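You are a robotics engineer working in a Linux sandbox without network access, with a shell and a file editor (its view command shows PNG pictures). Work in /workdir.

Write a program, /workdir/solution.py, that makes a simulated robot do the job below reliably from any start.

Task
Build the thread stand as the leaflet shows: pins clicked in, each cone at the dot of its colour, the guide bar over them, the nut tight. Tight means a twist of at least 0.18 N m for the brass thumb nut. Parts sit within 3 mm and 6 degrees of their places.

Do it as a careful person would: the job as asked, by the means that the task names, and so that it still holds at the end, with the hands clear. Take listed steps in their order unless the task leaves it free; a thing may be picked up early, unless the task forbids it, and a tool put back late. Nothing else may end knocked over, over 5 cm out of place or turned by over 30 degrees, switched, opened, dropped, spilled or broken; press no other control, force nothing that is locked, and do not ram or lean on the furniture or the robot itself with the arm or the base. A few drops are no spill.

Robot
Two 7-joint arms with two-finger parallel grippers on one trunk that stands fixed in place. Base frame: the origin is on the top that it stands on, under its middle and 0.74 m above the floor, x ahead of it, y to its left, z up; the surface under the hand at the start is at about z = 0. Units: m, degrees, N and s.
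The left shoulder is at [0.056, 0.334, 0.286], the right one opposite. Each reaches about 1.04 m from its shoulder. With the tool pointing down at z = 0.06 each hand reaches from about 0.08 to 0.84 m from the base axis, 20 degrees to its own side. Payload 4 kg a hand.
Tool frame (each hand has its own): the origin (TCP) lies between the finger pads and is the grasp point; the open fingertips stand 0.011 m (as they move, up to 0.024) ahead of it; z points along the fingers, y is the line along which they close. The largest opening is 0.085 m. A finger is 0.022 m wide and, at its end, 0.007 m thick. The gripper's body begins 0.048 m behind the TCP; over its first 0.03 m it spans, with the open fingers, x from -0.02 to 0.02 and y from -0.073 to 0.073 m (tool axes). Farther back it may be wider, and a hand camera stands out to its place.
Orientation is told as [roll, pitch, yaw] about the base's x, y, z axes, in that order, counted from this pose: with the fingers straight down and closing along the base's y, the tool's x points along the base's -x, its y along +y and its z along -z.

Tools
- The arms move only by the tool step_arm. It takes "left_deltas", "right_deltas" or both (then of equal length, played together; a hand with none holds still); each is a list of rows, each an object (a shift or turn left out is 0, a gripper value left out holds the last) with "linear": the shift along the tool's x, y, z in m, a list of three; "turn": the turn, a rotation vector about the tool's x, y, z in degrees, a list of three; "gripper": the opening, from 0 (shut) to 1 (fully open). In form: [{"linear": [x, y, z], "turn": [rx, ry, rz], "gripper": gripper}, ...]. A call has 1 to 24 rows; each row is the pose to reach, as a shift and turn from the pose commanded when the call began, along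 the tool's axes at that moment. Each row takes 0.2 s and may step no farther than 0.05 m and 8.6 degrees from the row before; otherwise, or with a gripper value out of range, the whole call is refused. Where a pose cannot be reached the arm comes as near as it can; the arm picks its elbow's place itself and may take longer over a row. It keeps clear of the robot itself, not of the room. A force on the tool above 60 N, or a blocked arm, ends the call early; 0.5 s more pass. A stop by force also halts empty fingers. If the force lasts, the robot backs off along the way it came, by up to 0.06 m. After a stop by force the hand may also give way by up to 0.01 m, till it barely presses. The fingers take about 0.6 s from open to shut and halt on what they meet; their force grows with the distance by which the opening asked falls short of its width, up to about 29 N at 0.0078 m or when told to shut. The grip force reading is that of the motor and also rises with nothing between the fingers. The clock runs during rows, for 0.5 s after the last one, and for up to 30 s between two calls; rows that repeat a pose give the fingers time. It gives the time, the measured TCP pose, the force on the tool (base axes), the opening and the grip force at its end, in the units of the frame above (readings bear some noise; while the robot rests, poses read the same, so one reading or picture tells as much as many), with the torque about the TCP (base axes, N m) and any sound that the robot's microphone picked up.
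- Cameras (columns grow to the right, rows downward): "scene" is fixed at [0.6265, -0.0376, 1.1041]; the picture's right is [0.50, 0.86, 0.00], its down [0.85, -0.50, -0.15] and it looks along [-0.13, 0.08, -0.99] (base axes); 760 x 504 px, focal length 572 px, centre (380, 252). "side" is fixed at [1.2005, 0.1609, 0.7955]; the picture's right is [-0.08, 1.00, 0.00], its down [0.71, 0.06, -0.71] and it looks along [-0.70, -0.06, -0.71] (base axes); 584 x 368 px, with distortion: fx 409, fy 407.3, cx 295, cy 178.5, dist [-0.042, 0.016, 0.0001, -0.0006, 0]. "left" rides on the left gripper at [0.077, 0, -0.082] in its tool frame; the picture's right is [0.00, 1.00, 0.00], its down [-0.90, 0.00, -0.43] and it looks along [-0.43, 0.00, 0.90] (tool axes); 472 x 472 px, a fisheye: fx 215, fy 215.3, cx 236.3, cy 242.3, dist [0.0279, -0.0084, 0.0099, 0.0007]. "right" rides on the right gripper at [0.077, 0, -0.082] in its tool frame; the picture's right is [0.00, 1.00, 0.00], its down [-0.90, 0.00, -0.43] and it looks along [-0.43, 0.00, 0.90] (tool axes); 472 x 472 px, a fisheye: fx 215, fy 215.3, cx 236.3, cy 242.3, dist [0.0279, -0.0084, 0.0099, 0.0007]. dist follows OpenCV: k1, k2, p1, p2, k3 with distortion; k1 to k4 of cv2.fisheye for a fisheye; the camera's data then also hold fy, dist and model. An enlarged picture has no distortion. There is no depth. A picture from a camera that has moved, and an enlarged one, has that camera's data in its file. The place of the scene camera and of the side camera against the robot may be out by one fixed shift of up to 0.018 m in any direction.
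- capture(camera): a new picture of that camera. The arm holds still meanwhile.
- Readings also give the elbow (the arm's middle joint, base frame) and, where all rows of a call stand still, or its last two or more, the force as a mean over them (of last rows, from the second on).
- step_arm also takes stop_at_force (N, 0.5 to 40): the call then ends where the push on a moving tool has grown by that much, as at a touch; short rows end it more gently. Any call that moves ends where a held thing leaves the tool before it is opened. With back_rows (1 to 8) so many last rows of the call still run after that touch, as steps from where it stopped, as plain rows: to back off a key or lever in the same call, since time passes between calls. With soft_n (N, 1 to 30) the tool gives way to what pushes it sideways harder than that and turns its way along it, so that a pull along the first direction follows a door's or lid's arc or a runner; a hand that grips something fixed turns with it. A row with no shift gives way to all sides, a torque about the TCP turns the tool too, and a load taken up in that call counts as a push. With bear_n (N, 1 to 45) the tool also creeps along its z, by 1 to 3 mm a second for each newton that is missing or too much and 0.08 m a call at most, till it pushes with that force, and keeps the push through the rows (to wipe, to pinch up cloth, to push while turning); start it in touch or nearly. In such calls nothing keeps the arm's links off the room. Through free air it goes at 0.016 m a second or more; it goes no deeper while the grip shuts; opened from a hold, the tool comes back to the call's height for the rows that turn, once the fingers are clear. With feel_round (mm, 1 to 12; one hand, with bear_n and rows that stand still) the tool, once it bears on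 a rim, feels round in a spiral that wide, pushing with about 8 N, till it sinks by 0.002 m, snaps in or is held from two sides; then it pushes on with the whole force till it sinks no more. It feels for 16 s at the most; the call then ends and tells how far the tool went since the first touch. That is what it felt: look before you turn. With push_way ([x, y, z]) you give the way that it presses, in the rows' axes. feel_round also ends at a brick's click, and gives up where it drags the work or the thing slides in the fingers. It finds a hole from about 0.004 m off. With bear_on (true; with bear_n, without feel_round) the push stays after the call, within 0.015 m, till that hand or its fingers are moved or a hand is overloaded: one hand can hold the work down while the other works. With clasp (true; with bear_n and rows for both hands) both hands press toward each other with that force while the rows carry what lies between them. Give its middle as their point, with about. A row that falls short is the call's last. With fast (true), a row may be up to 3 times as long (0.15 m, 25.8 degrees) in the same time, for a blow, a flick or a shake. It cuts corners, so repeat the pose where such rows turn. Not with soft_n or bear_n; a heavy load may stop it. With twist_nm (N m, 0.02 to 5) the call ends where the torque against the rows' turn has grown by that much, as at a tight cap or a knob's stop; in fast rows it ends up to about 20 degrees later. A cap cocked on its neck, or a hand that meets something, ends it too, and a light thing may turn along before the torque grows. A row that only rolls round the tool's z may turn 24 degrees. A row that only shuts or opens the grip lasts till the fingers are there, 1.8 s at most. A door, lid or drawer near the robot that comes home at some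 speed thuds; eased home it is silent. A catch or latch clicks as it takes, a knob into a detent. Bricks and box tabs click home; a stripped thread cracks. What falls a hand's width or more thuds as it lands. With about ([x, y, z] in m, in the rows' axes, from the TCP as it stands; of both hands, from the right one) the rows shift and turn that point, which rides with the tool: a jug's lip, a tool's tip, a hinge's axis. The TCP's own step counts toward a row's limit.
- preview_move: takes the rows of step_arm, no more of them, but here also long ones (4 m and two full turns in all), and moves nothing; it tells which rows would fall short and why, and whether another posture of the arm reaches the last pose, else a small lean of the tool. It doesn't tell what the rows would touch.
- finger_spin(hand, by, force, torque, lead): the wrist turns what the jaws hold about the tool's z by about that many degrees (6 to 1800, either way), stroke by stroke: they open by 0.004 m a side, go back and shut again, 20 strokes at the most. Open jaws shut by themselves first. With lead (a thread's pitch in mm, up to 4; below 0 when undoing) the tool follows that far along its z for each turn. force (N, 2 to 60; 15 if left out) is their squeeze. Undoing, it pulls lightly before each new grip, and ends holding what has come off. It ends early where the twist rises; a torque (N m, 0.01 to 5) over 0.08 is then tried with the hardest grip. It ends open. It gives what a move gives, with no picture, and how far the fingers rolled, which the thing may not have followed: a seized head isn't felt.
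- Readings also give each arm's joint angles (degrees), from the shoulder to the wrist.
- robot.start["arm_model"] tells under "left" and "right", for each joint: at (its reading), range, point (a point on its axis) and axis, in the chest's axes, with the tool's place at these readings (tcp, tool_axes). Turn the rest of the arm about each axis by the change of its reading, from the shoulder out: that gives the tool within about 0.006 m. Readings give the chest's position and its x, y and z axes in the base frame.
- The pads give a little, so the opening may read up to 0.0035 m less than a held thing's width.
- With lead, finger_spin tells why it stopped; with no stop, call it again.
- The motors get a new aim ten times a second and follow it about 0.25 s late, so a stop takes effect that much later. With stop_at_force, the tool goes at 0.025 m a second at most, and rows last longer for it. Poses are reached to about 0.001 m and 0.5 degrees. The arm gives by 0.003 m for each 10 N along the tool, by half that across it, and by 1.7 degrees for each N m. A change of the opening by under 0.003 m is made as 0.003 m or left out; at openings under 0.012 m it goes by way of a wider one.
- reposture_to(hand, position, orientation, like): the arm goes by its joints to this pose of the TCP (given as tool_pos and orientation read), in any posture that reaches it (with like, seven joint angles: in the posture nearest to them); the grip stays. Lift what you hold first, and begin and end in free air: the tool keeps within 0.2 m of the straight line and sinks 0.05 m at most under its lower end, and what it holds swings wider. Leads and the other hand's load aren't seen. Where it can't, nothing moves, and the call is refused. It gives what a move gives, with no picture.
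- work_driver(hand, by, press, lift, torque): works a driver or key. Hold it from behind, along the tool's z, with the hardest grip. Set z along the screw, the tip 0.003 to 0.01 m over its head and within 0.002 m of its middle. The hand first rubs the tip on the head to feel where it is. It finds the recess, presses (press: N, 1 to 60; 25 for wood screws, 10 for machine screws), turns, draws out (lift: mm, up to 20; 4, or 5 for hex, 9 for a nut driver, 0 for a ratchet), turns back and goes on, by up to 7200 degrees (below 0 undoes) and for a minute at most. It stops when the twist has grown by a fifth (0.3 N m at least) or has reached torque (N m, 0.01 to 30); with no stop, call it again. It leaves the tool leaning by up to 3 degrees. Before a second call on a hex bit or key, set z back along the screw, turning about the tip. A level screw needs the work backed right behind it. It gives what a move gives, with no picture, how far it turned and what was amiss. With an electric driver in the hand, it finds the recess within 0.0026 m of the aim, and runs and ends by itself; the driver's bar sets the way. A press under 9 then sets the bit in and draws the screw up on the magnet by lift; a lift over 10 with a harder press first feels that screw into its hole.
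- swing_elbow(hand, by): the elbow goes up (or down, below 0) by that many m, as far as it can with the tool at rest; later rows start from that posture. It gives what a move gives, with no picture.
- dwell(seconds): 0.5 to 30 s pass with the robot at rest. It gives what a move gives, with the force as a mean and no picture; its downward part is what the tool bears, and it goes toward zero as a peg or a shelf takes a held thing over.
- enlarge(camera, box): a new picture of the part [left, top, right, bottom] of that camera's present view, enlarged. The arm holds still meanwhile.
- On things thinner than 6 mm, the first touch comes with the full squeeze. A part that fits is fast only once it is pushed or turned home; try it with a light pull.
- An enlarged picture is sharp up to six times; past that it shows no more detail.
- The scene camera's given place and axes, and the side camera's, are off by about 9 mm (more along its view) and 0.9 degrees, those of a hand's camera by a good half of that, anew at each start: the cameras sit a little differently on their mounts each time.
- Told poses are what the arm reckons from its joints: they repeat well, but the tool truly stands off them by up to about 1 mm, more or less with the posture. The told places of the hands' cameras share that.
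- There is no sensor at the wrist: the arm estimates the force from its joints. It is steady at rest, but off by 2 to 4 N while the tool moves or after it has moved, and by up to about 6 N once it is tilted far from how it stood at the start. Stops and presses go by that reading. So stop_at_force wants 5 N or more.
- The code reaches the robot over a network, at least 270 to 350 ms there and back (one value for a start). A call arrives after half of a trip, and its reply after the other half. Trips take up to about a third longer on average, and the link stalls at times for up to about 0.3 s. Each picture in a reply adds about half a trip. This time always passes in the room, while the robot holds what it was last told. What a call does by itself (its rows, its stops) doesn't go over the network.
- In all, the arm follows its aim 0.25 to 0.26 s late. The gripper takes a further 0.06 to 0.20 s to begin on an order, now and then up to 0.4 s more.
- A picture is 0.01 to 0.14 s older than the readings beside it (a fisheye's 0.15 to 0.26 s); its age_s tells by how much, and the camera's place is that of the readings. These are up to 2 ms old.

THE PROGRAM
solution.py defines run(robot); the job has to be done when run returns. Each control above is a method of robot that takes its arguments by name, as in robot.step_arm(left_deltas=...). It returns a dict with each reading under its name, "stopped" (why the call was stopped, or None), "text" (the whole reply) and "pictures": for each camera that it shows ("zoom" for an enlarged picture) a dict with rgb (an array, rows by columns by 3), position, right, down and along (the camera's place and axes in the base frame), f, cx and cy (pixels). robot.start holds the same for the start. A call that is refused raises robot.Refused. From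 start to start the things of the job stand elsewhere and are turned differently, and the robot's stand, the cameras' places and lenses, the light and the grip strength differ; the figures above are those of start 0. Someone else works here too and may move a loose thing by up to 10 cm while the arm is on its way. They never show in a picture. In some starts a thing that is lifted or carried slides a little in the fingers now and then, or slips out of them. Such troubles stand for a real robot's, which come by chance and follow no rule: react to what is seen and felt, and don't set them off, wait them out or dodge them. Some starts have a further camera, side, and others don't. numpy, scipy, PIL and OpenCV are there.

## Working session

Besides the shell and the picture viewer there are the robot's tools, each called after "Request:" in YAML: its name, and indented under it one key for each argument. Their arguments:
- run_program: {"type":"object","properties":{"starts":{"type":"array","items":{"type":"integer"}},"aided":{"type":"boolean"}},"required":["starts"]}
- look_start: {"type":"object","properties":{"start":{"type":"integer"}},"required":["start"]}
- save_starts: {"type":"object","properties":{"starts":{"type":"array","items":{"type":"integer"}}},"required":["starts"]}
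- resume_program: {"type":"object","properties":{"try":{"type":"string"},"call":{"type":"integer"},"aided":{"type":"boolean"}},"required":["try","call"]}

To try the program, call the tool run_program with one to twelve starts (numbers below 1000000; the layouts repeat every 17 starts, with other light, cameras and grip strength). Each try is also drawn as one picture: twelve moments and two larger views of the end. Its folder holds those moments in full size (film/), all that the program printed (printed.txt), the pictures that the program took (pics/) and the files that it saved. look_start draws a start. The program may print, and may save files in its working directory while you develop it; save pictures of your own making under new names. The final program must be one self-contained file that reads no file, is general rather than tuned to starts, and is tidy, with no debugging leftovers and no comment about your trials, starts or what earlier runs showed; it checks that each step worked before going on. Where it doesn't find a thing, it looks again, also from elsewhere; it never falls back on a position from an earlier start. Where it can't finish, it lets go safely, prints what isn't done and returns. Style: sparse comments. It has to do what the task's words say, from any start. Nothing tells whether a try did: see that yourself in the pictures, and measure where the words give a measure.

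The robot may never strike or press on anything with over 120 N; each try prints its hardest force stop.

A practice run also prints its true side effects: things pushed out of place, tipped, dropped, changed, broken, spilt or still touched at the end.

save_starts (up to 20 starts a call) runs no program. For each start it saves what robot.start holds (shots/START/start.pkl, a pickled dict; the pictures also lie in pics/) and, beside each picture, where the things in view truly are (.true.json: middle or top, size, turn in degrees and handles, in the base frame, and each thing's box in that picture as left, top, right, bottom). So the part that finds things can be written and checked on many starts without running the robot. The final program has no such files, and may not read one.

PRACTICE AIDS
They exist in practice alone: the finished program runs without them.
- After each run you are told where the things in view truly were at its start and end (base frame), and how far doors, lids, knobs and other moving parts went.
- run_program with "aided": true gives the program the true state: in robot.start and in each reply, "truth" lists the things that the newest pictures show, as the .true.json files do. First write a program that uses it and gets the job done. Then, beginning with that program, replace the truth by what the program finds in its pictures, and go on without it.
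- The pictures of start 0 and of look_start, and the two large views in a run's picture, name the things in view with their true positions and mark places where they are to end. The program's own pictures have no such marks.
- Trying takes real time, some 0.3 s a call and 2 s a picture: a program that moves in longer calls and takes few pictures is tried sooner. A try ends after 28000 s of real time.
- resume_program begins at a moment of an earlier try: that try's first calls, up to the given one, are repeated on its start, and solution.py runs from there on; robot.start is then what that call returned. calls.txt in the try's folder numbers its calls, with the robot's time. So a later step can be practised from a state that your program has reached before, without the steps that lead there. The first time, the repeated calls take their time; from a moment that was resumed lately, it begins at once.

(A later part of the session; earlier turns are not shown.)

```bash
cd /workdir && cat src/b_parts.py; cat dev/debug.py
```

```text
# Shapes of the parts, given in mm with z up from the part's foot. An edge is a row of
# point, tangent, polarity (+1: darker inside, -1: brighter inside, 0: either) and weight.

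def circle(x, y, z, r, polarity=0, weight=1.0):
    a = np.linspace(0, 2 * np.pi, int(np.clip(5 * r, 20, 56)), endpoint=False)
    c, s, o = np.cos(a), np.sin(a), np.ones_like(a)
    return np.c_[(x + r * c) * MM, (y + r * s) * MM, z * MM * o, -s, c, 0 * o, polarity * o, weight * o]


def line(a, b, polarity=0, weight=1.0, count=None):
    a, b = np.array(a, float), np.array(b, float)
    count = count or int(np.clip(np.linalg.norm(b - a) / 5, 7, 36))
    t = np.linspace(0.15, 0.85, count)[:, None] if count <= 8 else (np.arange(count)[:, None] + 0.5) / count
    return np.c_[(a + (b - a) * t) * MM, np.tile([*unit(b - a), polarity, weight], (count, 1))]


def outline(corners, z, polarity=0, weight=1.0):
    return np.vstack([line((*a, z), (*b, z), polarity, weight) for a, b in zip(corners, corners[1:] + corners[:1])])


def rectangle(x, y, z, hx, hy, polarity=0, weight=1.0):
    return outline([(x - hx, y - hy), (x + hx, y - hy), (x + hx, y + hy), (x - hx, y + hy)], z, polarity, weight)


class Part:
    """boxes: (x, y, half x, half y, z0, z1); rounds and flanks: (z0, z1, r0, r1) about the z axis;
    period: the turn after which it looks the same; tilts: those at which it comes to rest when dropped."""

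    def __init__(self, name, top, edges, boxes=(), rounds=(), flanks=(), period=0, tilts=(0,)):
        self.name, self.top, self.period, self.tilts = name, top * MM, period, tilts
        self.edges = np.vstack(edges)
        self.boxes, self.rounds, self.flanks = (np.array(s, float) * MM for s in (boxes, rounds, flanks))
        self.radius = np.linalg.norm(self.edges[:, :2], axis=1).max()
        balls = []
        for z0, z1, r0, r1 in self.rounds:
            for t, a in itertools.product(np.linspace(0, 1, 2 + int((z1 - z0) / 0.02)), np.arange(8) * np.pi / 4):
                r = r0 + (r1 - r0) * t
                balls.append((r * math.cos(a), r * math.sin(a), z0 + (z1 - z0) * t, 0))
            balls.append((0, 0, z0, 0))
        for x, y, hx, hy, z0, z1 in self.boxes:
            spans = ((x - hx, x + hx), (y - hy, y + hy), (z0, z1), (0, 0))
            balls += itertools.product(*({*np.linspace(a, b, 2 + int((b - a) / 0.02))} for a, b in spans))
        self.balls = np.array(balls)
        self.middle = (self.balls.min(0) + self.balls.max(0))[:3] / 2
        spans = [*self.rounds, *((z0, z1, hx, hx) for _, _, hx, _, z0, z1 in self.boxes)]
        self.keel = np.vstack([np.linspace((r0, 0, z0), (r1, 0, z1), 2 + int((z1 - z0) / (2 * MM)))
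                               for z0, z1, r0, r1 in spans])

    def resting(self, place, level=0.0, tilt=0.0):
        """Its pose on a level top, with its middle over a place."""
        pose = Pose([0, 0, 0], rot((0, 1, 0), tilt))
        return pose.moved([*(place[:2] - pose(self.middle)[:2]), level - pose(self.balls[:, :3])[:, 2].min()])

    def distance(self, points):
        x, y, z = np.moveaxis(points, -1, 0)
        nearest = np.full(x.shape, 9.0)
        gaps = [(abs(x - cx) - hx, abs(y - cy) - hy, abs(z - (z0 + z1) / 2) - (z1 - z0) / 2)
                for cx, cy, hx, hy, z0, z1 in self.boxes]
        gaps += [(np.hypot(x, y) - np.interp(z, (z0, z1), (r0, r1)), abs(z - (z0 + z1) / 2) - (z1 - z0) / 2)
                 for z0, z1, r0, r1 in self.rounds]
        for gap in map(np.array, gaps):
            outside = np.sqrt((np.maximum(gap, 0) ** 2).sum(0))
            nearest = np.minimum(nearest, outside + np.minimum(gap.max(0), 0))
        return nearest

    def edges_from(self, eye):
        """The fixed edges and the outlines of the round flanks as seen from a point."""
        edges = [self.edges]
        for z0, z1, r0, r1 in self.flanks:
            cosine = (r0 + (r1 - r0) / (z1 - z0) * (eye[2] - z0)) / max(np.hypot(*eye[:2]), 1e-6)
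            if abs(cosine) < 0.8:
                for a in math.atan2(eye[1], eye[0]) + math.acos(cosine) * np.array([1, -1]):
                    c, s = math.cos(a), math.sin(a)
                    ends = np.array([[r0 * c, r0 * s, z0], [r1 * c, r1 * s, z1]]) / MM
                    edges.append(line(*ends, weight=min(1, 1.8 * np.hypot(*unit(eye)[:2])), count=18))
        return np.vstack(edges)


PLATE_TOP = 20 * MM
HOLES = [np.array([x, 0.0, 20.0]) * MM for x in (-78, 0, 78)]
DOTS = [np.array([x, -37.4, 20.3]) * MM for x in (-78, 0, 78)]
SOCKET = np.array([0.0, 65.0, 48.0]) * MM
PIN_SEATS = [np.array([x, 0.0, 6.0]) * MM for x in (-75, -28, 19)]
MAST_SEAT = np.array([72.0, 0.0, 4.0]) * MM
SHOULDER = 225 * MM
REST_TOP = 14 * MM

BASE = Part(
    "base", 20,
    [circle(x, 0, 20, 5.2, 1) for x in (-78, 0, 78)] + [circle(x, -37.4, 20.3, 6) for x in (-78, 0, 78)]
    + [rectangle(0, 65, 48, 7.2, 7.2, 1), rectangle(0, 19.3, 20, 118, 67, 0, 0.15),
       rectangle(0, 19.3, 0, 118, 67, 0, 0.05)],
    boxes=[(0, 19.3, 118, 67, 0, 20), (0, 65, 13.7, 13.7, 20, 48)], period=360)
BLOCK = Part(
    "pin block", 26, [rectangle(0, 0, 26, 100, 35), rectangle(0, 0, 0, 100, 35, 0, 0.3)],
    boxes=[(0, 0, 100, 35, 0, 26)], period=180)
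BORES = {BASE: [(hole, 14 * MM) for hole in HOLES] + [(SOCKET, 28 * MM)],
         BLOCK: [([x, y, BLOCK.top], BLOCK.top - z) for x, y, z in (*PIN_SEATS, MAST_SEAT)]}
PIN = Part(
    "pin", 90, [circle(0, 0, 90, 4), circle(0, 0, 89, 5), circle(0, 0, 1, 5)],
    rounds=[(0, 89, 5, 5), (89, 90, 5, 4)], flanks=[(2, 86, 5, 5)], tilts=(0, 90))
HOLDER = Part(
    "cone holder", 50,
    [circle(0, 0, 50, 5.3, 1), circle(0, 0, 50, 12, 0, 0.3), circle(0, 0, 4.3, 19.6, 0, 0.3),
     circle(0, 0, 4.3, 26, 0, 0.6), circle(0, 0, -0.4, 26, 0, 0.6)],
    rounds=[(0, 4, 26, 26), (4, 46, 19.5, 14.3), (46, 50, 14.3, 12)], flanks=[(14, 44, 18.3, 14.55)],
    tilts=(0, 105.6))
CONE = Part(
    "cone", 105,
    [circle(0, 0, 105, 8.1, 1), circle(0, 0, 104.4, 11, 0, 0.3), circle(0, 0, 90, 19.8, 0, 0.4),
     circle(0, 0, 10, 29, 0, 0.4)],
    rounds=[(0, 10, 23, 22), (10, 90, 29, 19.8), (90, 105, 12.5, 11)], flanks=[(14, 86, 28.5, 20.3)],
    tilts=(0, 96.6))
MAST = Part(
    "mast", 225,
    [rectangle(0, 0, 225, 7, 7), rectangle(0, 0, 1, 7, 7), circle(0, 0, 245, 1.8, 0, 0.3)]
    + [line((x, y, 2), (x, y, 222)) for x in (-7, 7) for y in (-7, 7)],
    boxes=[(0, 0, 7, 7, 0, 225), (0, 0, 4.5, 4.5, 225, 234)], rounds=[(234, 245, 3, 3)], flanks=[(235, 243, 3, 3)],
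    period=90, tilts=(0, 90))
STUD = Part(
    "stud", 245, [circle(0, 0, 245, 1.8), circle(0, 0, 243.8, 3, 0, 0.5), circle(0, 0, 234.3, 3, 0, 0.5)],
    rounds=[(234, 243.8, 3, 3), (243.8, 245, 3, 1.8)], flanks=[(235, 243, 3, 3)])
BAR = Part(
    "guide bar", 10,
    [circle(x, -65, 10.3, r, p) for x in (-78, 0, 78) for r, p in ((5.2, -1), (2.5, 1))]
    + [rectangle(0, 0, 10, 4.7, 4.7, 0, 0.3),
       outline([(-88, -72), (88, -72), (88, -58), (12, -58), (12, 12), (-12, 12), (-12, -58), (-88, -58)], 10, 0, 0.3)],
    boxes=[(0, -65, 88, 7, 0, 10), (0, -23, 12, 35, 0, 10)], period=360)
NUT = Part(
    "nut", 15, [circle(0, 0, 15, 3.2, 1), circle(0, 0, 15, 13.8, 0, 0.5), circle(0, 0, 3.4, 13.7, 0, 0.2)],
    rounds=[(0, 3, 7, 7), (3, 15, 13.8, 13.8)], tilts=(0, 90))

# The flanks of a standing rod mirror the ground, so from afar only its cap tells.
CAPS = {
    PIN: Part("pin", 90, [circle(0, 0, 90, 4.15)], rounds=[(80, 89, 5, 5)]),
    MAST: Part("mast", 225, [rectangle(0, 0, 225, 7, 7)], boxes=[(0, 0, 7, 7, 215, 225), (0, 0, 4.5, 4.5, 225, 234)],
               rounds=[(234, 245, 3, 3)])}


class Thing:
    """A part at a place: loose, or fixed to the thing or hand that carries it."""

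    def __init__(self, part, pose, parent=None, colour=None):
        self.part, self.local, self.parent, self.colour = part, pose, parent, colour
        self.lost = False

    @property
    def pose(self):
        return self.parent.pose * self.local if self.parent else self.local

    def put(self, pose, parent=None, lost=False):
        self.parent, self.lost = parent, lost
        self.local = parent.pose.inv() * pose if parent else pose

    @property
    def middle(self):
        return self.pose(self.part.middle)

    @property
    def points(self):
        return self.pose(self.part.balls[:, :3])

    def stands_in(self, part):
        return getattr(self.parent, "part", None) is part

    def distance(self, points):
        return self.part.distance(self.pose.inv()(points))

    def __str__(self):
        return f"{self.colour} {self.part.name}" if self.colour else self.part.name


def shiftings(pose, across, along):
    """A pose shifted by up to so many mm across and along its z."""
    return scatter(pose, [across * MM, across * MM, along * MM, 0, 0, 0], [MM] * 6)


def leanings(part, pose, most=4.5):
    """The poses that a rod can take in a loose hole."""
    return scatter(pose, [0, 0, 0, most, most, 0], [math.degrees(0.7 * MM / part.top)] * 6)


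def fingertip(opening):
    """How far the fingertips stand ahead of the TCP."""
    return 0.011 + math.sqrt(0.05715 ** 2 - (opening / 2 - 0.0057) ** 2) - 0.0437


def hand_balls(opening):
    """The hand as balls (x, y, z, radius) in the tool frame; the pads come first."""
    y, tip = opening / 2 / MM, fingertip(opening) / MM
    pads = [(x, y + 3.7, tip - z, 3.7) for x in (-7.5, 0, 7.5) for z in (3.5, 11, 18.5, 26, 33.5)]
    side = [(x, y + 9, tip - z, 5.5) for x in (-6, 6) for z in (11, 20, 29)]
    for t in np.linspace(0, 1, 5):
        side += [(x, y + 22 + (38 - y) * t, (tip - 43) * (1 - t) - 82 * t, 9.5) for x in (-6, 6)]
        side += [(x, y + 10 + (3 - y) * t, (tip - 43) * (1 - t) - 76 * t, 9) for x in (-11, 11)]
    side += [(0, 14, -65, 20), (0, 34, -76, 18), (0, 14, -100, 27), (-41, 7, -88, 14), (-41, 7, -103, 14),
             (62, 32, -146, 18), (62, 10, -146, 18)]
    middle = [(0, 0, -z, r) for z, r in ((120, 39), (150, 39), (185, 40), (225, 44), (270, 48), (310, 50))]
    middle += [(73, 0, -95, 17), (87, 0, -92, 17), (50, 0, -110, 12)]
    mirror = np.array([1, -1, 1, 1])
    return np.vstack([pads, pads * mirror, side, side * mirror, middle]) * MM


# ---- development only ----
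import json, time, traceback, sys, functools
np.set_printoptions(precision=2, suppress=True, linewidth=200)
LOG = open('log.txt', 'w', buffering=1)
CALLS = [0]; CELL = [None]; DEPTH = [0]
def note(*what):
    print(CALLS[0], f"{CELL[0].reply['time_s']:.0f}s" if CELL[0] else '', *[round(float(w), 3) if isinstance(w, float) else w for w in what], file=LOG)
_call = Cell.call
TRUTH = {}
def call(self, name, **k):
    CALLS[0] += 1; CELL[0] = self
    r = _call(self, name, **k)
    if 'left_tool_pos' in r:
        h = k.get('hand') or ('left' if 'left_deltas' in k else 'right')
        ex = [l.replace('the force on the tool changed by as much as was asked', 'FORCE')[:130].split('; the commanded')[0] for l in r['text'].split('\n') if not l.startswith(('time_s', 'left_', 'right_', 'chest', 'truth')) and 'joints allow' not in l]
        print('  c', CALLS[0], name[:9], h[0], len(k.get(h + '_deltas', [])), {a: b for a, b in k.items() if 'deltas' not in a and a not in ('hand', 'like', 'position', 'orientation', 'push_way')} or '',
              r[h + '_tool_pos'], r[h + '_orientation'], 'F', r[h + '_contact_force'], 'Tz', r[h + '_ft_torque'][2], 'o', r[h + '_opening'], round(r[h + '_finger_force']),
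              'q', *[round(q) for q in r[h + '_joint angles']], ex or '', file=LOG)
    return r
Cell.call = call
def show(view, things, name, others=()):
    im = np.ascontiguousarray(view.picture['rgb'][..., ::-1]).copy()
    for part, pose in things:
        e = part.edges_from(pose.inv()(view.camera.p)); P = pose(e[:, :3]); fr = view.free(P, Thing(part, pose), others)
        for u in view.project(P[fr]): cv2.circle(im, (int((u[0] - .5) * 16), int((u[1] - .5) * 16)), 9, (0, 255, 0), -1, cv2.LINE_AA, 4)
    cv2.imwrite(f'v{CALLS[0]:03d}_{name}.jpg', im)
def _vision(name):
    f = getattr(View, name)
    def g(self, part, first, *a, **k):
        DEPTH[0] += 1
        try: r = f(self, part, first, *a, **k)
        finally: DEPTH[0] -= 1
        if not DEPTH[0]:
            who = sys._getframe(1).f_code.co_name
            if who in ('<genexpr>', 'support'): who = 'gen'
            fits = r if isinstance(r, list) else [r]
            was = first[0] if isinstance(first, list) else first
            for x in fits[:1 if who != 'spot' else 4]:
                d = (x.pose.p - was.p) / MM if isinstance(was, Pose) else x.pose.p / MM if who == 'spot' else (x.pose.p - np.array(was)) / MM
                note('   ', who, name, part.name, d, turn_of(x.pose.R @ was.R.T) if isinstance(was, Pose) else round(x.pose.yaw, 1), 'sup', round(x.support, 2), 'seen', round(x.seen, 2))
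            if not fits: note('   ', who, name, part.name, 'nothing')
            if who != 'gen': show(self, [(part, x.pose) for x in fits[:1]], who + '_' + name[:3] + '_' + part.name[:4])
        return r
    setattr(View, name, g)
for _n in ('fit', 'best_of'): _vision(_n)
_match = Cell.match
def match(self, view, part, guess, *a, **k):
    DEPTH[0] += 1
    try: r = _match(self, view, part, guess, *a, **k)
    finally: DEPTH[0] -= 1
    who = sys._getframe(1).f_code.co_name
    for x in r[:1 if who != 'spot' else 4]:
        note('   ', who, part.name, x.pose.p / MM if who == 'spot' else (x.pose.p - guess.p) / MM, 'tilt', round(x.pose.tilt), 'dz', round((x.seen_at.p[2] - x.pose.p[2]) / MM, 1), 'sup', round(float(x.support), 2), 'seen', round(float(x.seen), 2), x.colour or '')
    if not r: note('   ', who, part.name, 'lying' if guess.lying else '', 'nothing')
    if who != 'spot' or (view.tool and r): show(view, [(part, x.pose) for x in r[:1 if who != 'spot' else 4]], who + '_' + part.name[:4] + 'L' * guess.lying)
    return r
Cell.match = match
def _step(cls, name):
    f = getattr(cls, name)
    def g(self, *a, **k):
        what = [str(x) if isinstance(x, Step) else str(x) if isinstance(x, Thing) else x.hand if isinstance(x, Arm) else '' for x in a]
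        if name in ('mount', 'seek', 'shove', 'click', 'recover', 'calibrate', 'put_down', 'leave'): note('==' if name == 'mount' else '->', name, *what)
        try: r = f(self, *a, **k)
        except Trouble as t:
            if not getattr(t, 'told', 0): note('!! TROUBLE in', name, t); t.told = 1
            raise
        if name == 'plan' and not r[0]: note('  no plan')
        elif name == 'plan': note('  plan', r[0].hand, np.round(split(a[0].thing.pose * r[1])), 'hold', np.round(split(r[1])), r[1].p / MM, a[0].thing.pose.p / MM)
        if name == 'gauge' and r > 0.003: note('  SLID', r / MM)
        if name == 'twist': note('  twist', r)
        if name == 'seen_in_seat' and a[0].thing.part is BAR:
            true = self.cell.base.pose * Pose(SOCKET + UP * (SHOULDER - WAYS[MAST].entry))
            note('  errors', (true.inv()(a[0].thing.pose(BAR.middle / 2)) - BAR.middle / 2) / MM, wrap(a[0].thing.pose.yaw - true.yaw))
        if name == 'seen_in_seat' and a[0].thing.part is NUT: note('  nut height', (a[0].thing.pose.p[2] - a[0].seat.p[2]) / MM)
        if name == 'seen_in_seat' and not r: note('  UNSEEN')
        if name == 'enter': note('  entered', (a[0].thing.pose.p - a[0].seat.p) / MM, round(a[0].thing.pose.tilt, 1), 'F', self.arm.reading('contact_force'))
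        if name == 'calibrate': note('  calibrated', a[0].correction[:3] / MM, np.degrees(a[0].correction[3:]), self.base.pose.p / MM, self.base.pose.yaw, set(self.dot_votes))
        if name in ('survey', 'seek'):
            for t in (self.things if name == 'survey' else a[:1]): note('  at', t, t.pose.p / MM, round(t.pose.yaw), 'tilt', round(t.pose.tilt))
        return r
    setattr(cls, name, g)
for _n in ('mount', 'run_down', 'shove', 'plan', 'fetch', 'bring', 'enter', 'click', 'tighten', 'inspect', 'withdraw', 'recover', 'build', 'put_down', 'leave', 'gauge', 'twist', 'seen_in_seat', 'seat_part'):
    if hasattr(Job, _n): _step(Job, _n)
for _n in ('survey', 'seek', 'calibrate'): _step(Cell, _n)

import pickle, types, io, os
_m = types.ModuleType(__name__); _m.__dict__.update(globals()); 
PARTS = {k: v for k, v in globals().items() if isinstance(v, Part)}
CLASSES = {k: v for k, v in globals().items() if isinstance(v, type) and v.__module__ == __name__}
class _P(pickle.Pickler):
    def persistent_id(self, o):
        if isinstance(o, Part): return ('part', next(k for k, v in PARTS.items() if v is o))
        if isinstance(o, type) and o.__module__ == __name__: return ('class', o.__name__)
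        if o is CELL[0].robot: return ('robot', 0)
        if isinstance(o, Way) and o in WAYS.values(): return ('way', next(k for k, v in PARTS.items() if WAYS.get(v) is o))
def save_state(job):
    with open(f'state{CALLS[0]:04d}.pkl', 'wb') as f: _P(f).dump(job)
def load_state(path, robot):
    class U(pickle.Unpickler):
        def persistent_load(self, p): return robot if p[0] == 'robot' else PARTS[p[1]] if p[0] == 'part' else WAYS[PARTS[p[1]]] if p[0] == 'way' else CLASSES[p[1]]
    job = U(open(path, 'rb')).load(); CELL[0] = job.cell; CALLS[0] = int(path[-8:-4]); return job
def _saving(name):
    f = getattr(Job, name)
    def g(self, *a, **k):
        try: save_state(self)
        except Exception as e: note('state not saved', repr(e))
        return f(self, *a, **k)
    setattr(Job, name, g)
_saving('mount'); _saving('recover')
_play = Arm.play
PATHS = open('paths.jsonl', 'w', buffering=1)
def play(self, poses, opening=None, **k):
    print(json.dumps([CALLS[0] + 1, self.hand, max(self.opening, opening or 0), self.reading('elbow').tolist(), [[*p.p.round(4), *turn_of(p.R).round(2)] for p in poses]]), file=PATHS)
    return _play(self, poses, opening, **k)
Arm.play = play
```

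```bash
cd /workdir && sed -n '/errors \[-1.78 -2.45/,$p' runs/042_start71/log.txt | cut -c1-140 | head -44; echo; sed -n '/== mount nut/,/errors \[-1.43/p' runs/042_start71/log.txt | cut -c1-250 | tail -32
```

```text
352 902s   errors [-1.78 -2.45 -0.05] -2.119
  c 353 step_arm l 5  [0.4452, 0.1167, 0.3203] [0.0, -0.1, 162.4] F [-0.5, -1.3, 1.8] Tz 0.21 o 0.05 0 q 22 19 -10 82 3 80 -14 
  c 354 step_arm l 5  [0.4449, 0.1168, 0.2797] [-0.1, -0.1, 162.4] F [-2.4, -0.9, 0.8] Tz 0.17 o 0.05 0 q 22 20 -10 88 4 73 -15 
  c 355 step_arm l 13  [0.4411, 0.1047, 0.2803] [-0.1, -0.1, 162.4] F [-2.6, 0.0, 1.8] Tz 0.1 o 0.05 0 q 23 20 -10 87 4 73 -16 
  c 356 step_arm l 12  [0.4421, 0.1081, 0.2804] [0.0, -0.1, 162.4] F [-0.7, -0.6, 0.6] Tz 0.07 o 0.05 0 q 23 20 -10 87 4 73 -16 
  c 357 step_arm l 1  [0.4449, 0.1167, 0.2803] [0.0, -0.1, 162.4] F [-2.9, -1.8, -1.1] Tz 0.14 o 0.05 0 q 22 20 -10 88 4 73 -15 
  c 358 step_arm l 5  [0.4447, 0.117, 0.3605] [0.0, 0.0, 162.4] F [-1.0, -2.5, -0.5] Tz 0.11 o 0.05 0 q 22 18 -10 75 3 87 -14 
359 918s     fit_base fit base [0.41 0.03 0.02] [ 0.    0.   -0.14] sup 0.75 seen 0.07
360 918s     seen_in_seat best_of guide bar [-0.37  0.39  0.09] [ 0.03 -0.13  0.06] sup 0.97 seen 0.62
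360 918s   errors [-2.02 -2.92  0.  ] -2.062
  c 361 step_arm l 5  [0.4447, 0.1173, 0.3203] [-0.1, -0.1, 162.4] F [-1.8, -1.4, 1.5] Tz 0.14 o 0.05 0 q 22 19 -10 82 3 80 -14 
  c 362 step_arm l 5  [0.4446, 0.1167, 0.2797] [-0.1, -0.1, 162.4] F [-1.8, -1.6, 1.1] Tz 0.11 o 0.05 0 q 22 20 -10 88 4 73 -15 
  c 363 step_arm l 13  [0.4414, 0.105, 0.28] [-0.1, -0.1, 162.4] F [-1.0, -2.7, 0.4] Tz 0.15 o 0.05 1 q 23 20 -10 87 4 73 -16 
  c 364 step_arm l 12  [0.4416, 0.1084, 0.2806] [0.2, 0.3, 162.4] F [-2.0, -2.6, -0.9] Tz 0.09 o 0.05 0 q 23 20 -10 88 3 72 -16 
  c 365 step_arm l 1  [0.4443, 0.1172, 0.2804] [0.3, 0.4, 162.4] F [-2.3, -2.6, -0.1] Tz 0.13 o 0.05 0 q 22 20 -10 88 3 72 -14 
  c 366 step_arm l 5  [0.4445, 0.117, 0.3607] [0.3, 0.4, 162.4] F [-3.6, 0.1, 0.3] Tz -0.08 o 0.05 0 q 22 18 -10 76 3 86 -14 
367 933s     fit_base fit base [ 0.48 -0.08  0.02] [ 0.    0.   -0.13] sup 0.79 seen 0.07
368 933s     seen_in_seat best_of guide bar [-0.11 -0.27 -0.05] [-0.01  0.04 -0.06] sup 0.98 seen 0.62
368 933s   errors [-1.75 -2.94 -0.04] -2.125
  c 369 step_arm l 5  [0.444, 0.1173, 0.3193] [0.0, -0.1, 162.4] F [-2.1, -0.5, -0.5] Tz 0.06 o 0.05 0 q 22 19 -10 82 3 80 -14 
  c 370 step_arm l 4  [0.4444, 0.1171, 0.2799] [0.0, -0.1, 162.4] F [-1.8, 0.1, 1.8] Tz -0.06 o 0.05 0 q 22 20 -10 88 3 73 -14 
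  c 371 step_arm l 13  [0.4408, 0.105, 0.2801] [0.0, -0.1, 162.4] F [-1.5, 1.3, 0.8] Tz 0.03 o 0.05 0 q 23 20 -10 87 4 73 -16 
  c 372 step_arm l 13  [0.4413, 0.1078, 0.2798] [0.0, -0.1, 162.4] F [-1.3, 0.6, -1.7] Tz 0.02 o 0.05 0 q 23 20 -10 87 4 73 -16 
  c 373 step_arm l 1  [0.4441, 0.1168, 0.2805] [0.0, -0.1, 162.4] F [-3.2, -1.8, 0.2] Tz 0.04 o 0.05 0 q 22 20 -10 88 3 73 -14 
  c 374 step_arm l 5  [0.4444, 0.1175, 0.3608] [0.0, -0.1, 162.4] F [-2.3, -2.8, -0.3] Tz 0.01 o 0.05 0 q 22 18 -10 75 3 87 -14 
375 949s     fit_base fit base [0.64 0.16 0.03] [ 0.    0.   -0.19] sup 0.79 seen 0.07
376 949s     seen_in_seat best_of guide bar [-0.57  0.19 -0.23] [ 0.15  0.21 -0.08] sup 0.98 seen 0.62
376 949s   errors [-1.78 -3.53 -0.2 ] -2.207
  c 377 step_arm l 5  [0.4443, 0.1174, 0.3204] [0.0, -0.1, 162.4] F [-2.4, -1.0, 0.4] Tz 0.05 o 0.05 0 q 22 18 -10 82 3 80 -14 
  c 378 step_arm l 5  [0.444, 0.1172, 0.2799] [0.0, -0.2, 162.4] F [-1.5, 0.3, 0.5] Tz 0.06 o 0.05 0 q 22 20 -10 88 3 73 -14 
  c 379 step_arm l 14  [0.4407, 0.1047, 0.2801] [0.0, -0.1, 162.4] F [-2.2, 1.4, -0.4] Tz 0.09 o 0.05 0 q 23 20 -10 87 4 73 -16 
  c 380 step_arm l 14  [0.4419, 0.1084, 0.2803] [0.0, -0.1, 162.4] F [-2.7, -0.6, -1.7] Tz 0.09 o 0.05 0 q 23 20 -10 87 4 73 -16 
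  c 381 step_arm l 1  [0.4438, 0.1175, 0.2803] [0.3, 0.3, 162.3] F [-2.8, -1.6, -0.4] Tz 0.14 o 0.05 0 q 22 19 -10 88 3 72 -14 
  c 382 step_arm l 5  [0.4436, 0.1169, 0.3608] [0.3, 0.4, 162.3] F [-3.6, 0.0, 0.5] Tz 0.08 o 0.05 0 q 22 17 -10 76 3 86 -14 
382 964s !! TROUBLE in build the mast still leans
382 964s -> leave
  c 383 step_arm l 2  [0.4435, 0.1171, 0.3603] [0.3, 0.3, 162.3] F [-3.6, 0.1, 0.7] Tz 0.08 o 0.05 0 q 22 17 -10 76 3 86 -14 
  c 384 step_arm l 5  [0.4427, 0.1176, 0.4197] [0.1, 0.1, 162.3] F [-0.5, 0.7, -1.1] Tz -0.1 o 0.05 0 q 22 18 -10 65 3 98 -14 
  c 385 reposture l 0  [0.2891, 0.6581, 0.4397] [0.2, -0.1, -125.0] F [-1.5, 0.3, -0.6] Tz 0.04 o 0.05 0 q -56 12 -1 68 0 100 0 

292 610s     fit_base fit base [ 0.72 -0.16  0.09] [0.   0.   0.03] sup 0.99 seen 0.45
293 610s     survey_host best_of stud [ 0. -0.  0.] [-0.26 -0.84  0.  ] sup 0.69 seen 0.92
  c 294 step_arm l 2  [0.4439, 0.119, 0.3199] [0.2, 0.3, 12.8] F [-3.3, -1.7, -0.8] Tz -0.03 o 0.026 35 q 21 19 -11 82 3 80 135 
  c 295 step_arm l 5 {'stop_at_force': 10} [0.444, 0.1199, 0.2988] [-0.1, 0.7, 12.9] F [0.6, -1.3, -1.5] Tz 0.08 o 0.026 35 q 20 19 -11 85 3 76 136 
  c 296 step_arm l 2 {'stop_at_force': 9} [0.4437, 0.1195, 0.2925] [-0.1, 0.7, 12.9] F [-1.3, 0.6, 0.6] Tz 0.07 o 0.026 35 q 20 20 -11 86 3 76 136 
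  c 297 step_arm l 6 {'stop_at_force': 9} [0.4442, 0.1199, 0.2864] [-0.2, 0.6, 12.9] F [-2.6, -2.4, 1.1] Tz 0.1 o 0.026 35 q 20 20 -11 87 3 74 136 
297 620s   entered [0.23 0.18 6.23] 0.1 F [-2.6 -2.4  1.1]
298 620s     fit_base fit base [-0.33  0.56  0.06] [ 0.    0.   -0.01] sup 0.87 seen 0.51
  c 299 finger_sp l 0 {'by': 900, 'lead': 1.0, 'torque': 0.25} [0.4468, 0.1205, 0.2829] [-0.1, 0.1, -56.9] F [-4.5, -2.7, 1.2] Tz -0.02 o 0.0388 0 q -14 38 -75 86 36 84 175 ['fingers rolled: 790.0', 'strokes: 5']
  c 300 step_arm l 2  [0.4468, 0.1205, 0.2829] [-0.1, 0.1, -56.9] F [-4.4, -2.8, 1.2] Tz -0.02 o 0.05 0 q -14 38 -75 86 36 84 175 
  c 301 step_arm l 5  [0.4465, 0.12, 0.3637] [-0.1, 0.0, -57.0] F [-1.4, -1.4, 0.0] Tz -0.04 o 0.05 0 q -13 38 -83 74 38 99 175 
302 686s     seen_in_seat best_of nut [-0.25 -0.21  1.86] [ 0.02 -0.14  0.  ] sup 0.98 seen 0.9
302 686s   nut height 4.588
  c 303 step_arm l 5  [0.4439, 0.1195, 0.325] [-0.1, -0.1, -68.8] F [-3.9, -1.1, 0.8] Tz 0.23 o 0.05 0 q -14 49 -97 80 50 101 175 
  c 304 swing_elb l 0 {'by': 0.3} [0.444, 0.1194, 0.3251] [-0.1, -0.1, -68.8] F [-3.9, -1.1, 0.8] Tz 0.24 o 0.05 0 q -14 49 -97 80 50 101 175 ['left hand out of reach, approached as far as the arm can: row 1']
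  c 305 step_arm l 1  [0.4434, 0.1202, 0.3241] [-0.1, -0.1, -68.8] F [-2.9, -1.7, 1.4] Tz 0.18 o 0.05 0 q -14 49 -97 81 50 101 175 
  c 306 step_arm l 8 {'stop_at_force': 10} [0.4434, 0.1199, 0.2842] [-0.1, -0.1, -68.8] F [-3.9, -0.3, 0.2] Tz 0.19 o 0.05 0 q -14 51 -95 86 52 96 173 
  c 307 finger_sp l 0 {'by': 900, 'lead': 1.0, 'torque': 0.25} [0.4443, 0.1205, 0.2808] [0.0, 0.1, -58.5] F [-2.2, -2.7, -1.1] Tz 0.11 o 0.042 0 q -14 39 -77 87 38 84 175 ['fingers rolled: 710.0', 'strokes: 5']
  c 308 step_arm l 1  [0.443, 0.1198, 0.2823] [0.0, 0.1, -58.4] F [-2.9, -2.0, 0.0] Tz 0.06 o 0.042 0 q -14 40 -78 86 39 85 174 
  c 309 finger_sp l 0 {'by': 900, 'lead': 1.0, 'torque': 0.25} [0.4441, 0.1185, 0.2798] [0.1, -0.3, 49.1] F [-2.1, -1.8, 0.3] Tz 0.02 o 0.0408 0 q 0 25 -43 87 18 75 86 ['fingers rolled: 644.0', 'strokes: 6', 'stopped: the twist at the wrist rose to t
  c 310 step_arm l 2  [0.4441, 0.1185, 0.2797] [0.1, -0.3, 49.1] F [-1.9, -1.8, 0.5] Tz 0.02 o 0.05 0 q 0 25 -43 87 18 75 86 
  c 311 step_arm l 1  [0.4433, 0.1196, 0.2798] [0.1, -0.3, 49.1] F [-2.7, -2.5, 1.0] Tz 0.05 o 0.05 0 q 0 25 -43 87 17 75 86 
  c 312 step_arm l 2  [0.4433, 0.1195, 0.2799] [0.0, -0.3, 49.1] F [-3.0, -2.3, 0.9] Tz 0.04 o 0.026 35 q 0 25 -43 87 17 75 86 
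  c 313 step_arm l 7  [0.4439, 0.1197, 0.2799] [-0.2, -0.2, 44.1] F [-0.3, -3.4, -0.4] Tz 0.41 o 0.026 35 q -1 25 -44 87 18 75 91 
  c 314 step_arm l 2  [0.4436, 0.1197, 0.2806] [-0.1, -0.3, 43.3] F [0.0, -1.4, 0.5] Tz 0.06 o 0.05 0 q -1 25 -44 87 18 75 91 
314 830s   twist 0.35
  c 315 step_arm l 5  [0.4434, 0.1194, 0.3615] [0.3, -0.4, 42.7] F [-1.9, -1.0, -1.3] Tz 0.03 o 0.05 0 q 0 23 -45 75 16 89 94 
316 832s     seen_in_seat best_of nut [ 1.85 -0.77 -0.61] [ 0.22 -0.18  0.  ] sup 0.89 seen 0.91
316 832s   nut height -0.614
317 832s     fit_base fit base [-0.17 -0.16 -0.06] [ 0.   -0.   -0.49] sup 0.88 seen 0.05
318 832s     seen_in_seat best_of guide bar [ 0.76 -1.09 -0.06] [ 1.31  3.02 -3.78] sup 0.95 seen 0.93
318 832s   errors [-1.43 -2.75 -0.06] -3.757
```

```bash
cd /workdir && cat src/d_arm.py; ls dev; ls runs/042_start71/pics | tail -5
```

```text
FULL_OPEN = 0.085
TRUNK_RADIUS = 0.06
SHOULDER_RADIUS = 0.08
FOREARM_RADIUS = 0.05


class Arm:
    def __init__(self, cell, hand):
        self.cell, self.hand = cell, hand
        self.kin = Kinematics(cell.reply, hand)
        self.wide = View(cell.reply["pictures"][hand])
        self.mounts = [self.pose.inv() * self.wide.told]
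        self.mount = self.mounts[0]
        self.correction = np.zeros(6)
        self.calibrated = False
        self.held, self.width = None, 0.0
        self.commanded, self.agreed = self.pose, 1
        self.shunned = []

    def reading(self, name):
        return np.array(self.cell.reply[f"{self.hand}_{name}"], float)

    @property
    def pose(self):
        turn = Rotation.from_euler("xyz", self.reading("orientation"), degrees=True)
        return Pose(self.reading("tool_pos"), turn.as_matrix() @ TOOL_DOWN)

    @property
    def opening(self):
        return float(np.clip(self.reading("opening"), 0, FULL_OPEN))

    def bearing(self, point):
        return heading(np.array(point[:2]) - self.kin.shoulder[:2])

    def fingers(self, pose):
        balls = hand_balls(self.opening)
        balls = balls[balls[:, 2] > -0.08]
        return np.c_[pose(balls[:, :3]), balls[:, 3]]

    def clearance(self, poses, opening=None, skip=(), load=True):
        """For each pose, the least distance of the hand and its load from anything else; the other arm is parked."""
        balls = hand_balls(self.opening if opening is None else opening)
        if self.held and load:
            carried = self.held.part.balls.copy()
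            carried[:, :3] = self.held.local(carried[:, :3])
            balls = np.vstack([balls, carried])
        points = np.concatenate([[pose(balls[:, :3]) for pose in poses], self.kin.forearms(poses)], 1)
        radii = np.r_[balls[:, 3], [FOREARM_RADIUS] * 3]
        gaps = np.minimum(points[..., 2], self.cell.unknown_distance(points))
        for centre, radius in (([0, 0], TRUNK_RADIUS), (self.kin.shoulder[:2] * [1, -1], SHOULDER_RADIUS)):
            gaps = np.minimum(gaps, np.linalg.norm(points[..., :2] - centre, axis=-1) - radius)
        for thing in self.cell.others(self.held):
            if thing not in skip:
                corners = thing.points
                near = ((points > corners.min(0) - 0.12) & (points < corners.max(0) + 0.12)).all(-1)
                gaps[near] = np.minimum(gaps[near], thing.distance(points[near]))
        return (gaps - radii).min(1)

    def margin(self, pose):
        return self.kin.margin(self.kin.solve(pose))

    def merits(self, poses, opening, rise, skip=()):
        """How good tool poses are for joint room and clearance; below 0 where they won't do."""
        merits = np.full(len(poses), -999.0)
        for i, (pose, gap) in enumerate(zip(poses, self.clearance(poses, opening, skip, load=False))):
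            margin = min(self.margin(pose), self.margin(pose.raised(rise))) if gap > 0.5 * MM else 0
            if margin > 3:
                fails = sum(math.dist(pose.p[:2], bad.p[:2]) < 0.04 and pose.gap(bad)[1] < 25 for bad in self.shunned)
                merits[i] = 100 + min(margin, 35) + min(gap, 0.02) * 1000 - 25 * min(fails, 3)
        return merits

    def track(self, asked=None):
        """Rows count from the commanded pose, about which the readings scatter."""
        shift, turn = self.pose.gap(asked) if asked else (1, 0)
        self.agreed = min(self.agreed + 1, 4) if shift < 1.4 * MM and turn < 1 else 1
        self.commanded = (asked or self.pose).toward(self.pose, 1 / self.agreed)

    def act(self, name, **arguments):
        reply = self.cell.call(name, hand=self.hand, **arguments)
        self.track()
        return reply

    def play(self, poses, opening=None, **options):
        """Runs through the poses, a row each; True unless the robot stopped it."""
        for first in range(0, len(poses), 24):
            batch = poses[first:first + 24]
            steps = [self.commanded.inv() * pose for pose in batch]
            rows = [{"linear": step.p.round(6).tolist(), "turn": turn_of(step.R).round(4).tolist()} for step in steps]
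            if opening is not None:
                rows[0]["gripper"] = float(np.clip(opening / FULL_OPEN, 0, 1))
            stopped = self.cell.call("step_arm", **{f"{self.hand}_deltas": rows}, **options)["stopped"]
            if any(any(row["linear"] + row["turn"]) for row in rows) or options:
                self.track(None if stopped or "bear_n" in options else batch[-1])
            if self.held and (self.opening < 0.5 * self.width or "left the tool" in str(stopped)):
                thing, self.held = self.held, None
                thing.put(thing.pose, lost=True)
                raise Trouble(f"the {thing} slipped out of the fingers")
            if stopped:
                return False
        return True

    def slide(self, goal, step=0.02, **options):
        """A straight move."""
        start = self.commanded
        shift, turn = start.gap(goal)
        count = max(1, math.ceil(shift / step), math.ceil(turn / 7))
        return self.play([start.toward(goal, k / count) for k in range(1, count + 1)], **options)

    def reach(self, goal, step=0.02):
        """A straight move through free air, repeated if it falls short."""
        for _ in range(3):
            if self.slide(goal, step) and self.pose.gap(goal)[0] < 1.4 * MM and self.pose.gap(goal)[1] < 1:
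                return
        raise Trouble(f"the {self.hand} arm did not get there")

    def creep(self, goal, step, force=10):
        """A straight move that ends at a touch; True if there was none."""
        return self.slide(goal, step, stop_at_force=force)

    def bear(self, force, rows=5, sway=0.0, **options):
        """Presses down; swaying round frees a part that binds."""
        turns = np.repeat(range(0, 360, 45), 2) if sway else ()
        circuit = [self.commanded.moved(rot(UP, turn) @ [sway, 0, 0]) for turn in turns]
        down = self.commanded.R.T @ -UP
        return self.play(circuit + [self.commanded] * rows, bear_n=force, push_way=down.tolist(), **options)

    def grip(self, opening):
        self.play([self.commanded] * 2, opening)

    def route(self, goal, height, pull):
        """Up, across and down; pull draws the high part toward the middle of the reach and rights the hand."""
        start = self.commanded
        (yaw0, *tilt0), (yaw1, *tilt1) = split(start), split(goal)
        yaw0 += 360 * math.floor((self.bearing(start.p) - yaw0) / 360 + 1)
        yaw1 += 360 * math.floor((self.bearing(goal.p) - yaw1) / 360 + 1)
        corners = [np.r_[start.p, yaw0, tilt0], np.r_[goal.p, yaw1, tilt1]]
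        if height:
            above = [np.r_[c[:2], max(c[2], height), c[3:]] for c in corners]
            for corner in above:
                outward = corner[:2] - self.kin.shoulder[:2]
                corner[:2] -= unit(outward) * pull * np.sign(np.linalg.norm(outward) - 0.45)
                corner[4] *= max(0, 1 - pull / 0.1)
            corners[1:1] = above
        corners = np.array(corners)
        legs = np.diff(corners, axis=0)
        rows = np.maximum(np.linalg.norm(legs[:, :3], axis=1) / (0.03 if self.held else 0.042),
                          (np.hypot(legs[:, 3], legs[:, 4]) + abs(legs[:, 5])) / 7.5)
        marks = np.r_[0, np.cumsum(rows + 1e-6)]
        ramp = np.r_[0.3, 0.65, np.ones(max(0, math.ceil(marks[-1] - 1.9))), 0.65, 0.3]
        at = np.cumsum(ramp) / ramp.sum() * marks[-1]
        path = np.array([np.interp(at, marks, column) for column in corners.T]).T
        return [tool_pose(row[:3], *row[3:]) for row in path[:-1]] + [goal]

    def can_follow(self, path):
        joints = [self.kin.solve(pose) for pose in path]
        if min(map(self.kin.margin, joints)) < min(2, self.margin(self.pose) - 1):
            return False
        return all(a is None or b is None or abs(a - b).max() < 90 for a, b in zip(joints, joints[1:]))

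    def travel(self, goal, opening=None):
        """Goes through free air by the lowest clear route. The elbow swings low while a steeply leaning hand turns,
        so such a turn is made high up and in stages."""
        wide = max(self.opening, opening or 0)
        ends = self.clearance([self.pose, goal], wide)
        steep = min(self.pose.tilt, goal.tilt) < 140 and self.pose.gap(goal)[1] > 30
        lowest = min(self.pose.p[2], goal.p[2]) + 0.03
        heights = np.arange(0.33, 0.56, 0.03) if steep else [0, *np.arange(lowest, 0.56, 0.03)]
        best = None
        for pull, height in itertools.product((0, 0.05, 0.1, 0.15, 0.2), heights):
            path = self.route(goal, height, pull)
            way = np.array([[np.linalg.norm(pose.p - end.p) for end in (self.pose, goal)] for pose in path])
            wanted = np.minimum(self.cell.berth, (ends - 2 * MM + 0.12 * np.maximum(way - 0.03, 0)).min(1))
            lack = (wanted - self.clearance(path, wide)).max()
            if (best is None or lack < best[0]) and self.can_follow(path):
                best = lack, path
                if lack <= 0:
                    break
        if best is None or best[0] > 0.6 * self.cell.berth:
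            self.shunned.append(goal)
            raise Trouble(f"the {self.hand} arm has no clear route")
        path = best[1] + [goal]
        stage = 5 if steep else len(path)
        for first in range(0, len(path), stage):
            if not self.play(path[first:first + stage], opening):
                raise Trouble(f"the {self.hand} arm was stopped on its way")
            self.raise_elbow()
        if self.pose.gap(goal)[0] > 0.03 or self.pose.gap(goal)[1] > 15:
            raise Trouble(f"the {self.hand} arm did not get there")
        if self.agreed == 1:
            self.reach(goal)

    def raise_elbow(self):
        """Returns the elbow to the top, which the plans assume."""
        joints = self.kin.solve(self.pose)
        if joints is not None and np.linalg.norm(self.kin.forward(joints)[1][3] - self.reading("elbow")) > 0.06:
            self.act("swing_elbow", by=0.3)

    def unwind(self):
        """Passing close to the shoulder can leave the upper arm twisted round; parking undoes that."""
        if not self.held and abs(self.reading("joint angles")[2]) > 110:
            self.park()

    @property
    def park_pose(self):
        bearing = 55 * np.sign(self.kin.shoulder[1])
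        return tool_pose([*(self.kin.shoulder + rot(UP, bearing) @ [0.4, 0, 0])[:2], 0.44], bearing + 180)

    def park(self):
        goal = self.park_pose
        if self.pose.gap(goal)[0] < 0.02:
            return
        if self.pose.p[2] < 0.4:
            outward = self.pose.p[:2] - self.kin.shoulder[:2]
            spot = self.kin.shoulder[:2] + unit(outward) * np.clip(np.linalg.norm(outward), 0.3, 0.55)
            bearing = self.bearing(spot)
            self.travel(tool_pose([*spot, 0.42], bearing + np.clip((split(self.pose)[0] - bearing) % 360, 30, 330)))
        orientation = Rotation.from_matrix(goal.R @ TOOL_DOWN).as_euler("xyz", degrees=True)
        try:
            self.act("reposture_to", position=goal.p.tolist(), orientation=orientation.tolist(),
                     like=self.kin.solve(goal).tolist())
        except Trouble:
            self.travel(goal)

    def preview(self, pose):
        """The view that the camera would have from a tool pose, without its picture."""
        self.wide.camera, self.wide.balls = (pose * self.mount).nudged(self.correction), self.fingers(pose)
        return self.wide

    def look(self, points, border=0.012):
        """An enlarged picture of these points from the hand's camera."""
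        wide, points = self.preview(self.pose), np.atleast_2d(points)
        pad = wide.picture["f"] * border / np.linalg.norm(points - wide.camera.p, axis=1).min()
        picture = self.cell.enlarge(self.hand, wide, wide.project(points), pad)
        if len(self.mounts) < 30:
            self.mounts.append(self.pose.inv() * picture_pose(picture))
            turns = Rotation.from_matrix([m.R for m in self.mounts])
            self.mount = Pose(np.median([m.p for m in self.mounts], axis=0), turns.mean().as_matrix())
        view = View(picture, self.correction, wide.balls)
        view.tool = view.told * self.mount.inv()
        return view

    def aim(self, point, distance, yaw, lean):
        """The tool pose from which the camera looks straight at a point."""
        pose = tool_pose(point, yaw, lean)
        return pose.moved(-pose.R @ self.mount([0, 0, distance]))
core0.py
core1.py
data.py
debug.py
leaf.py
lg.sh
margins.py
mk.sh
mont.py
off.py
pk.py
res.sh
sm.sh
st.py
sub.py
vis0.py
x1.py
x2.py
x3.py
x4.py
x5.py
x6.py
x7.py
x8.py
415_zoom.png
422_zoom.json
422_zoom.png
423_zoom.json
423_zoom.png
```

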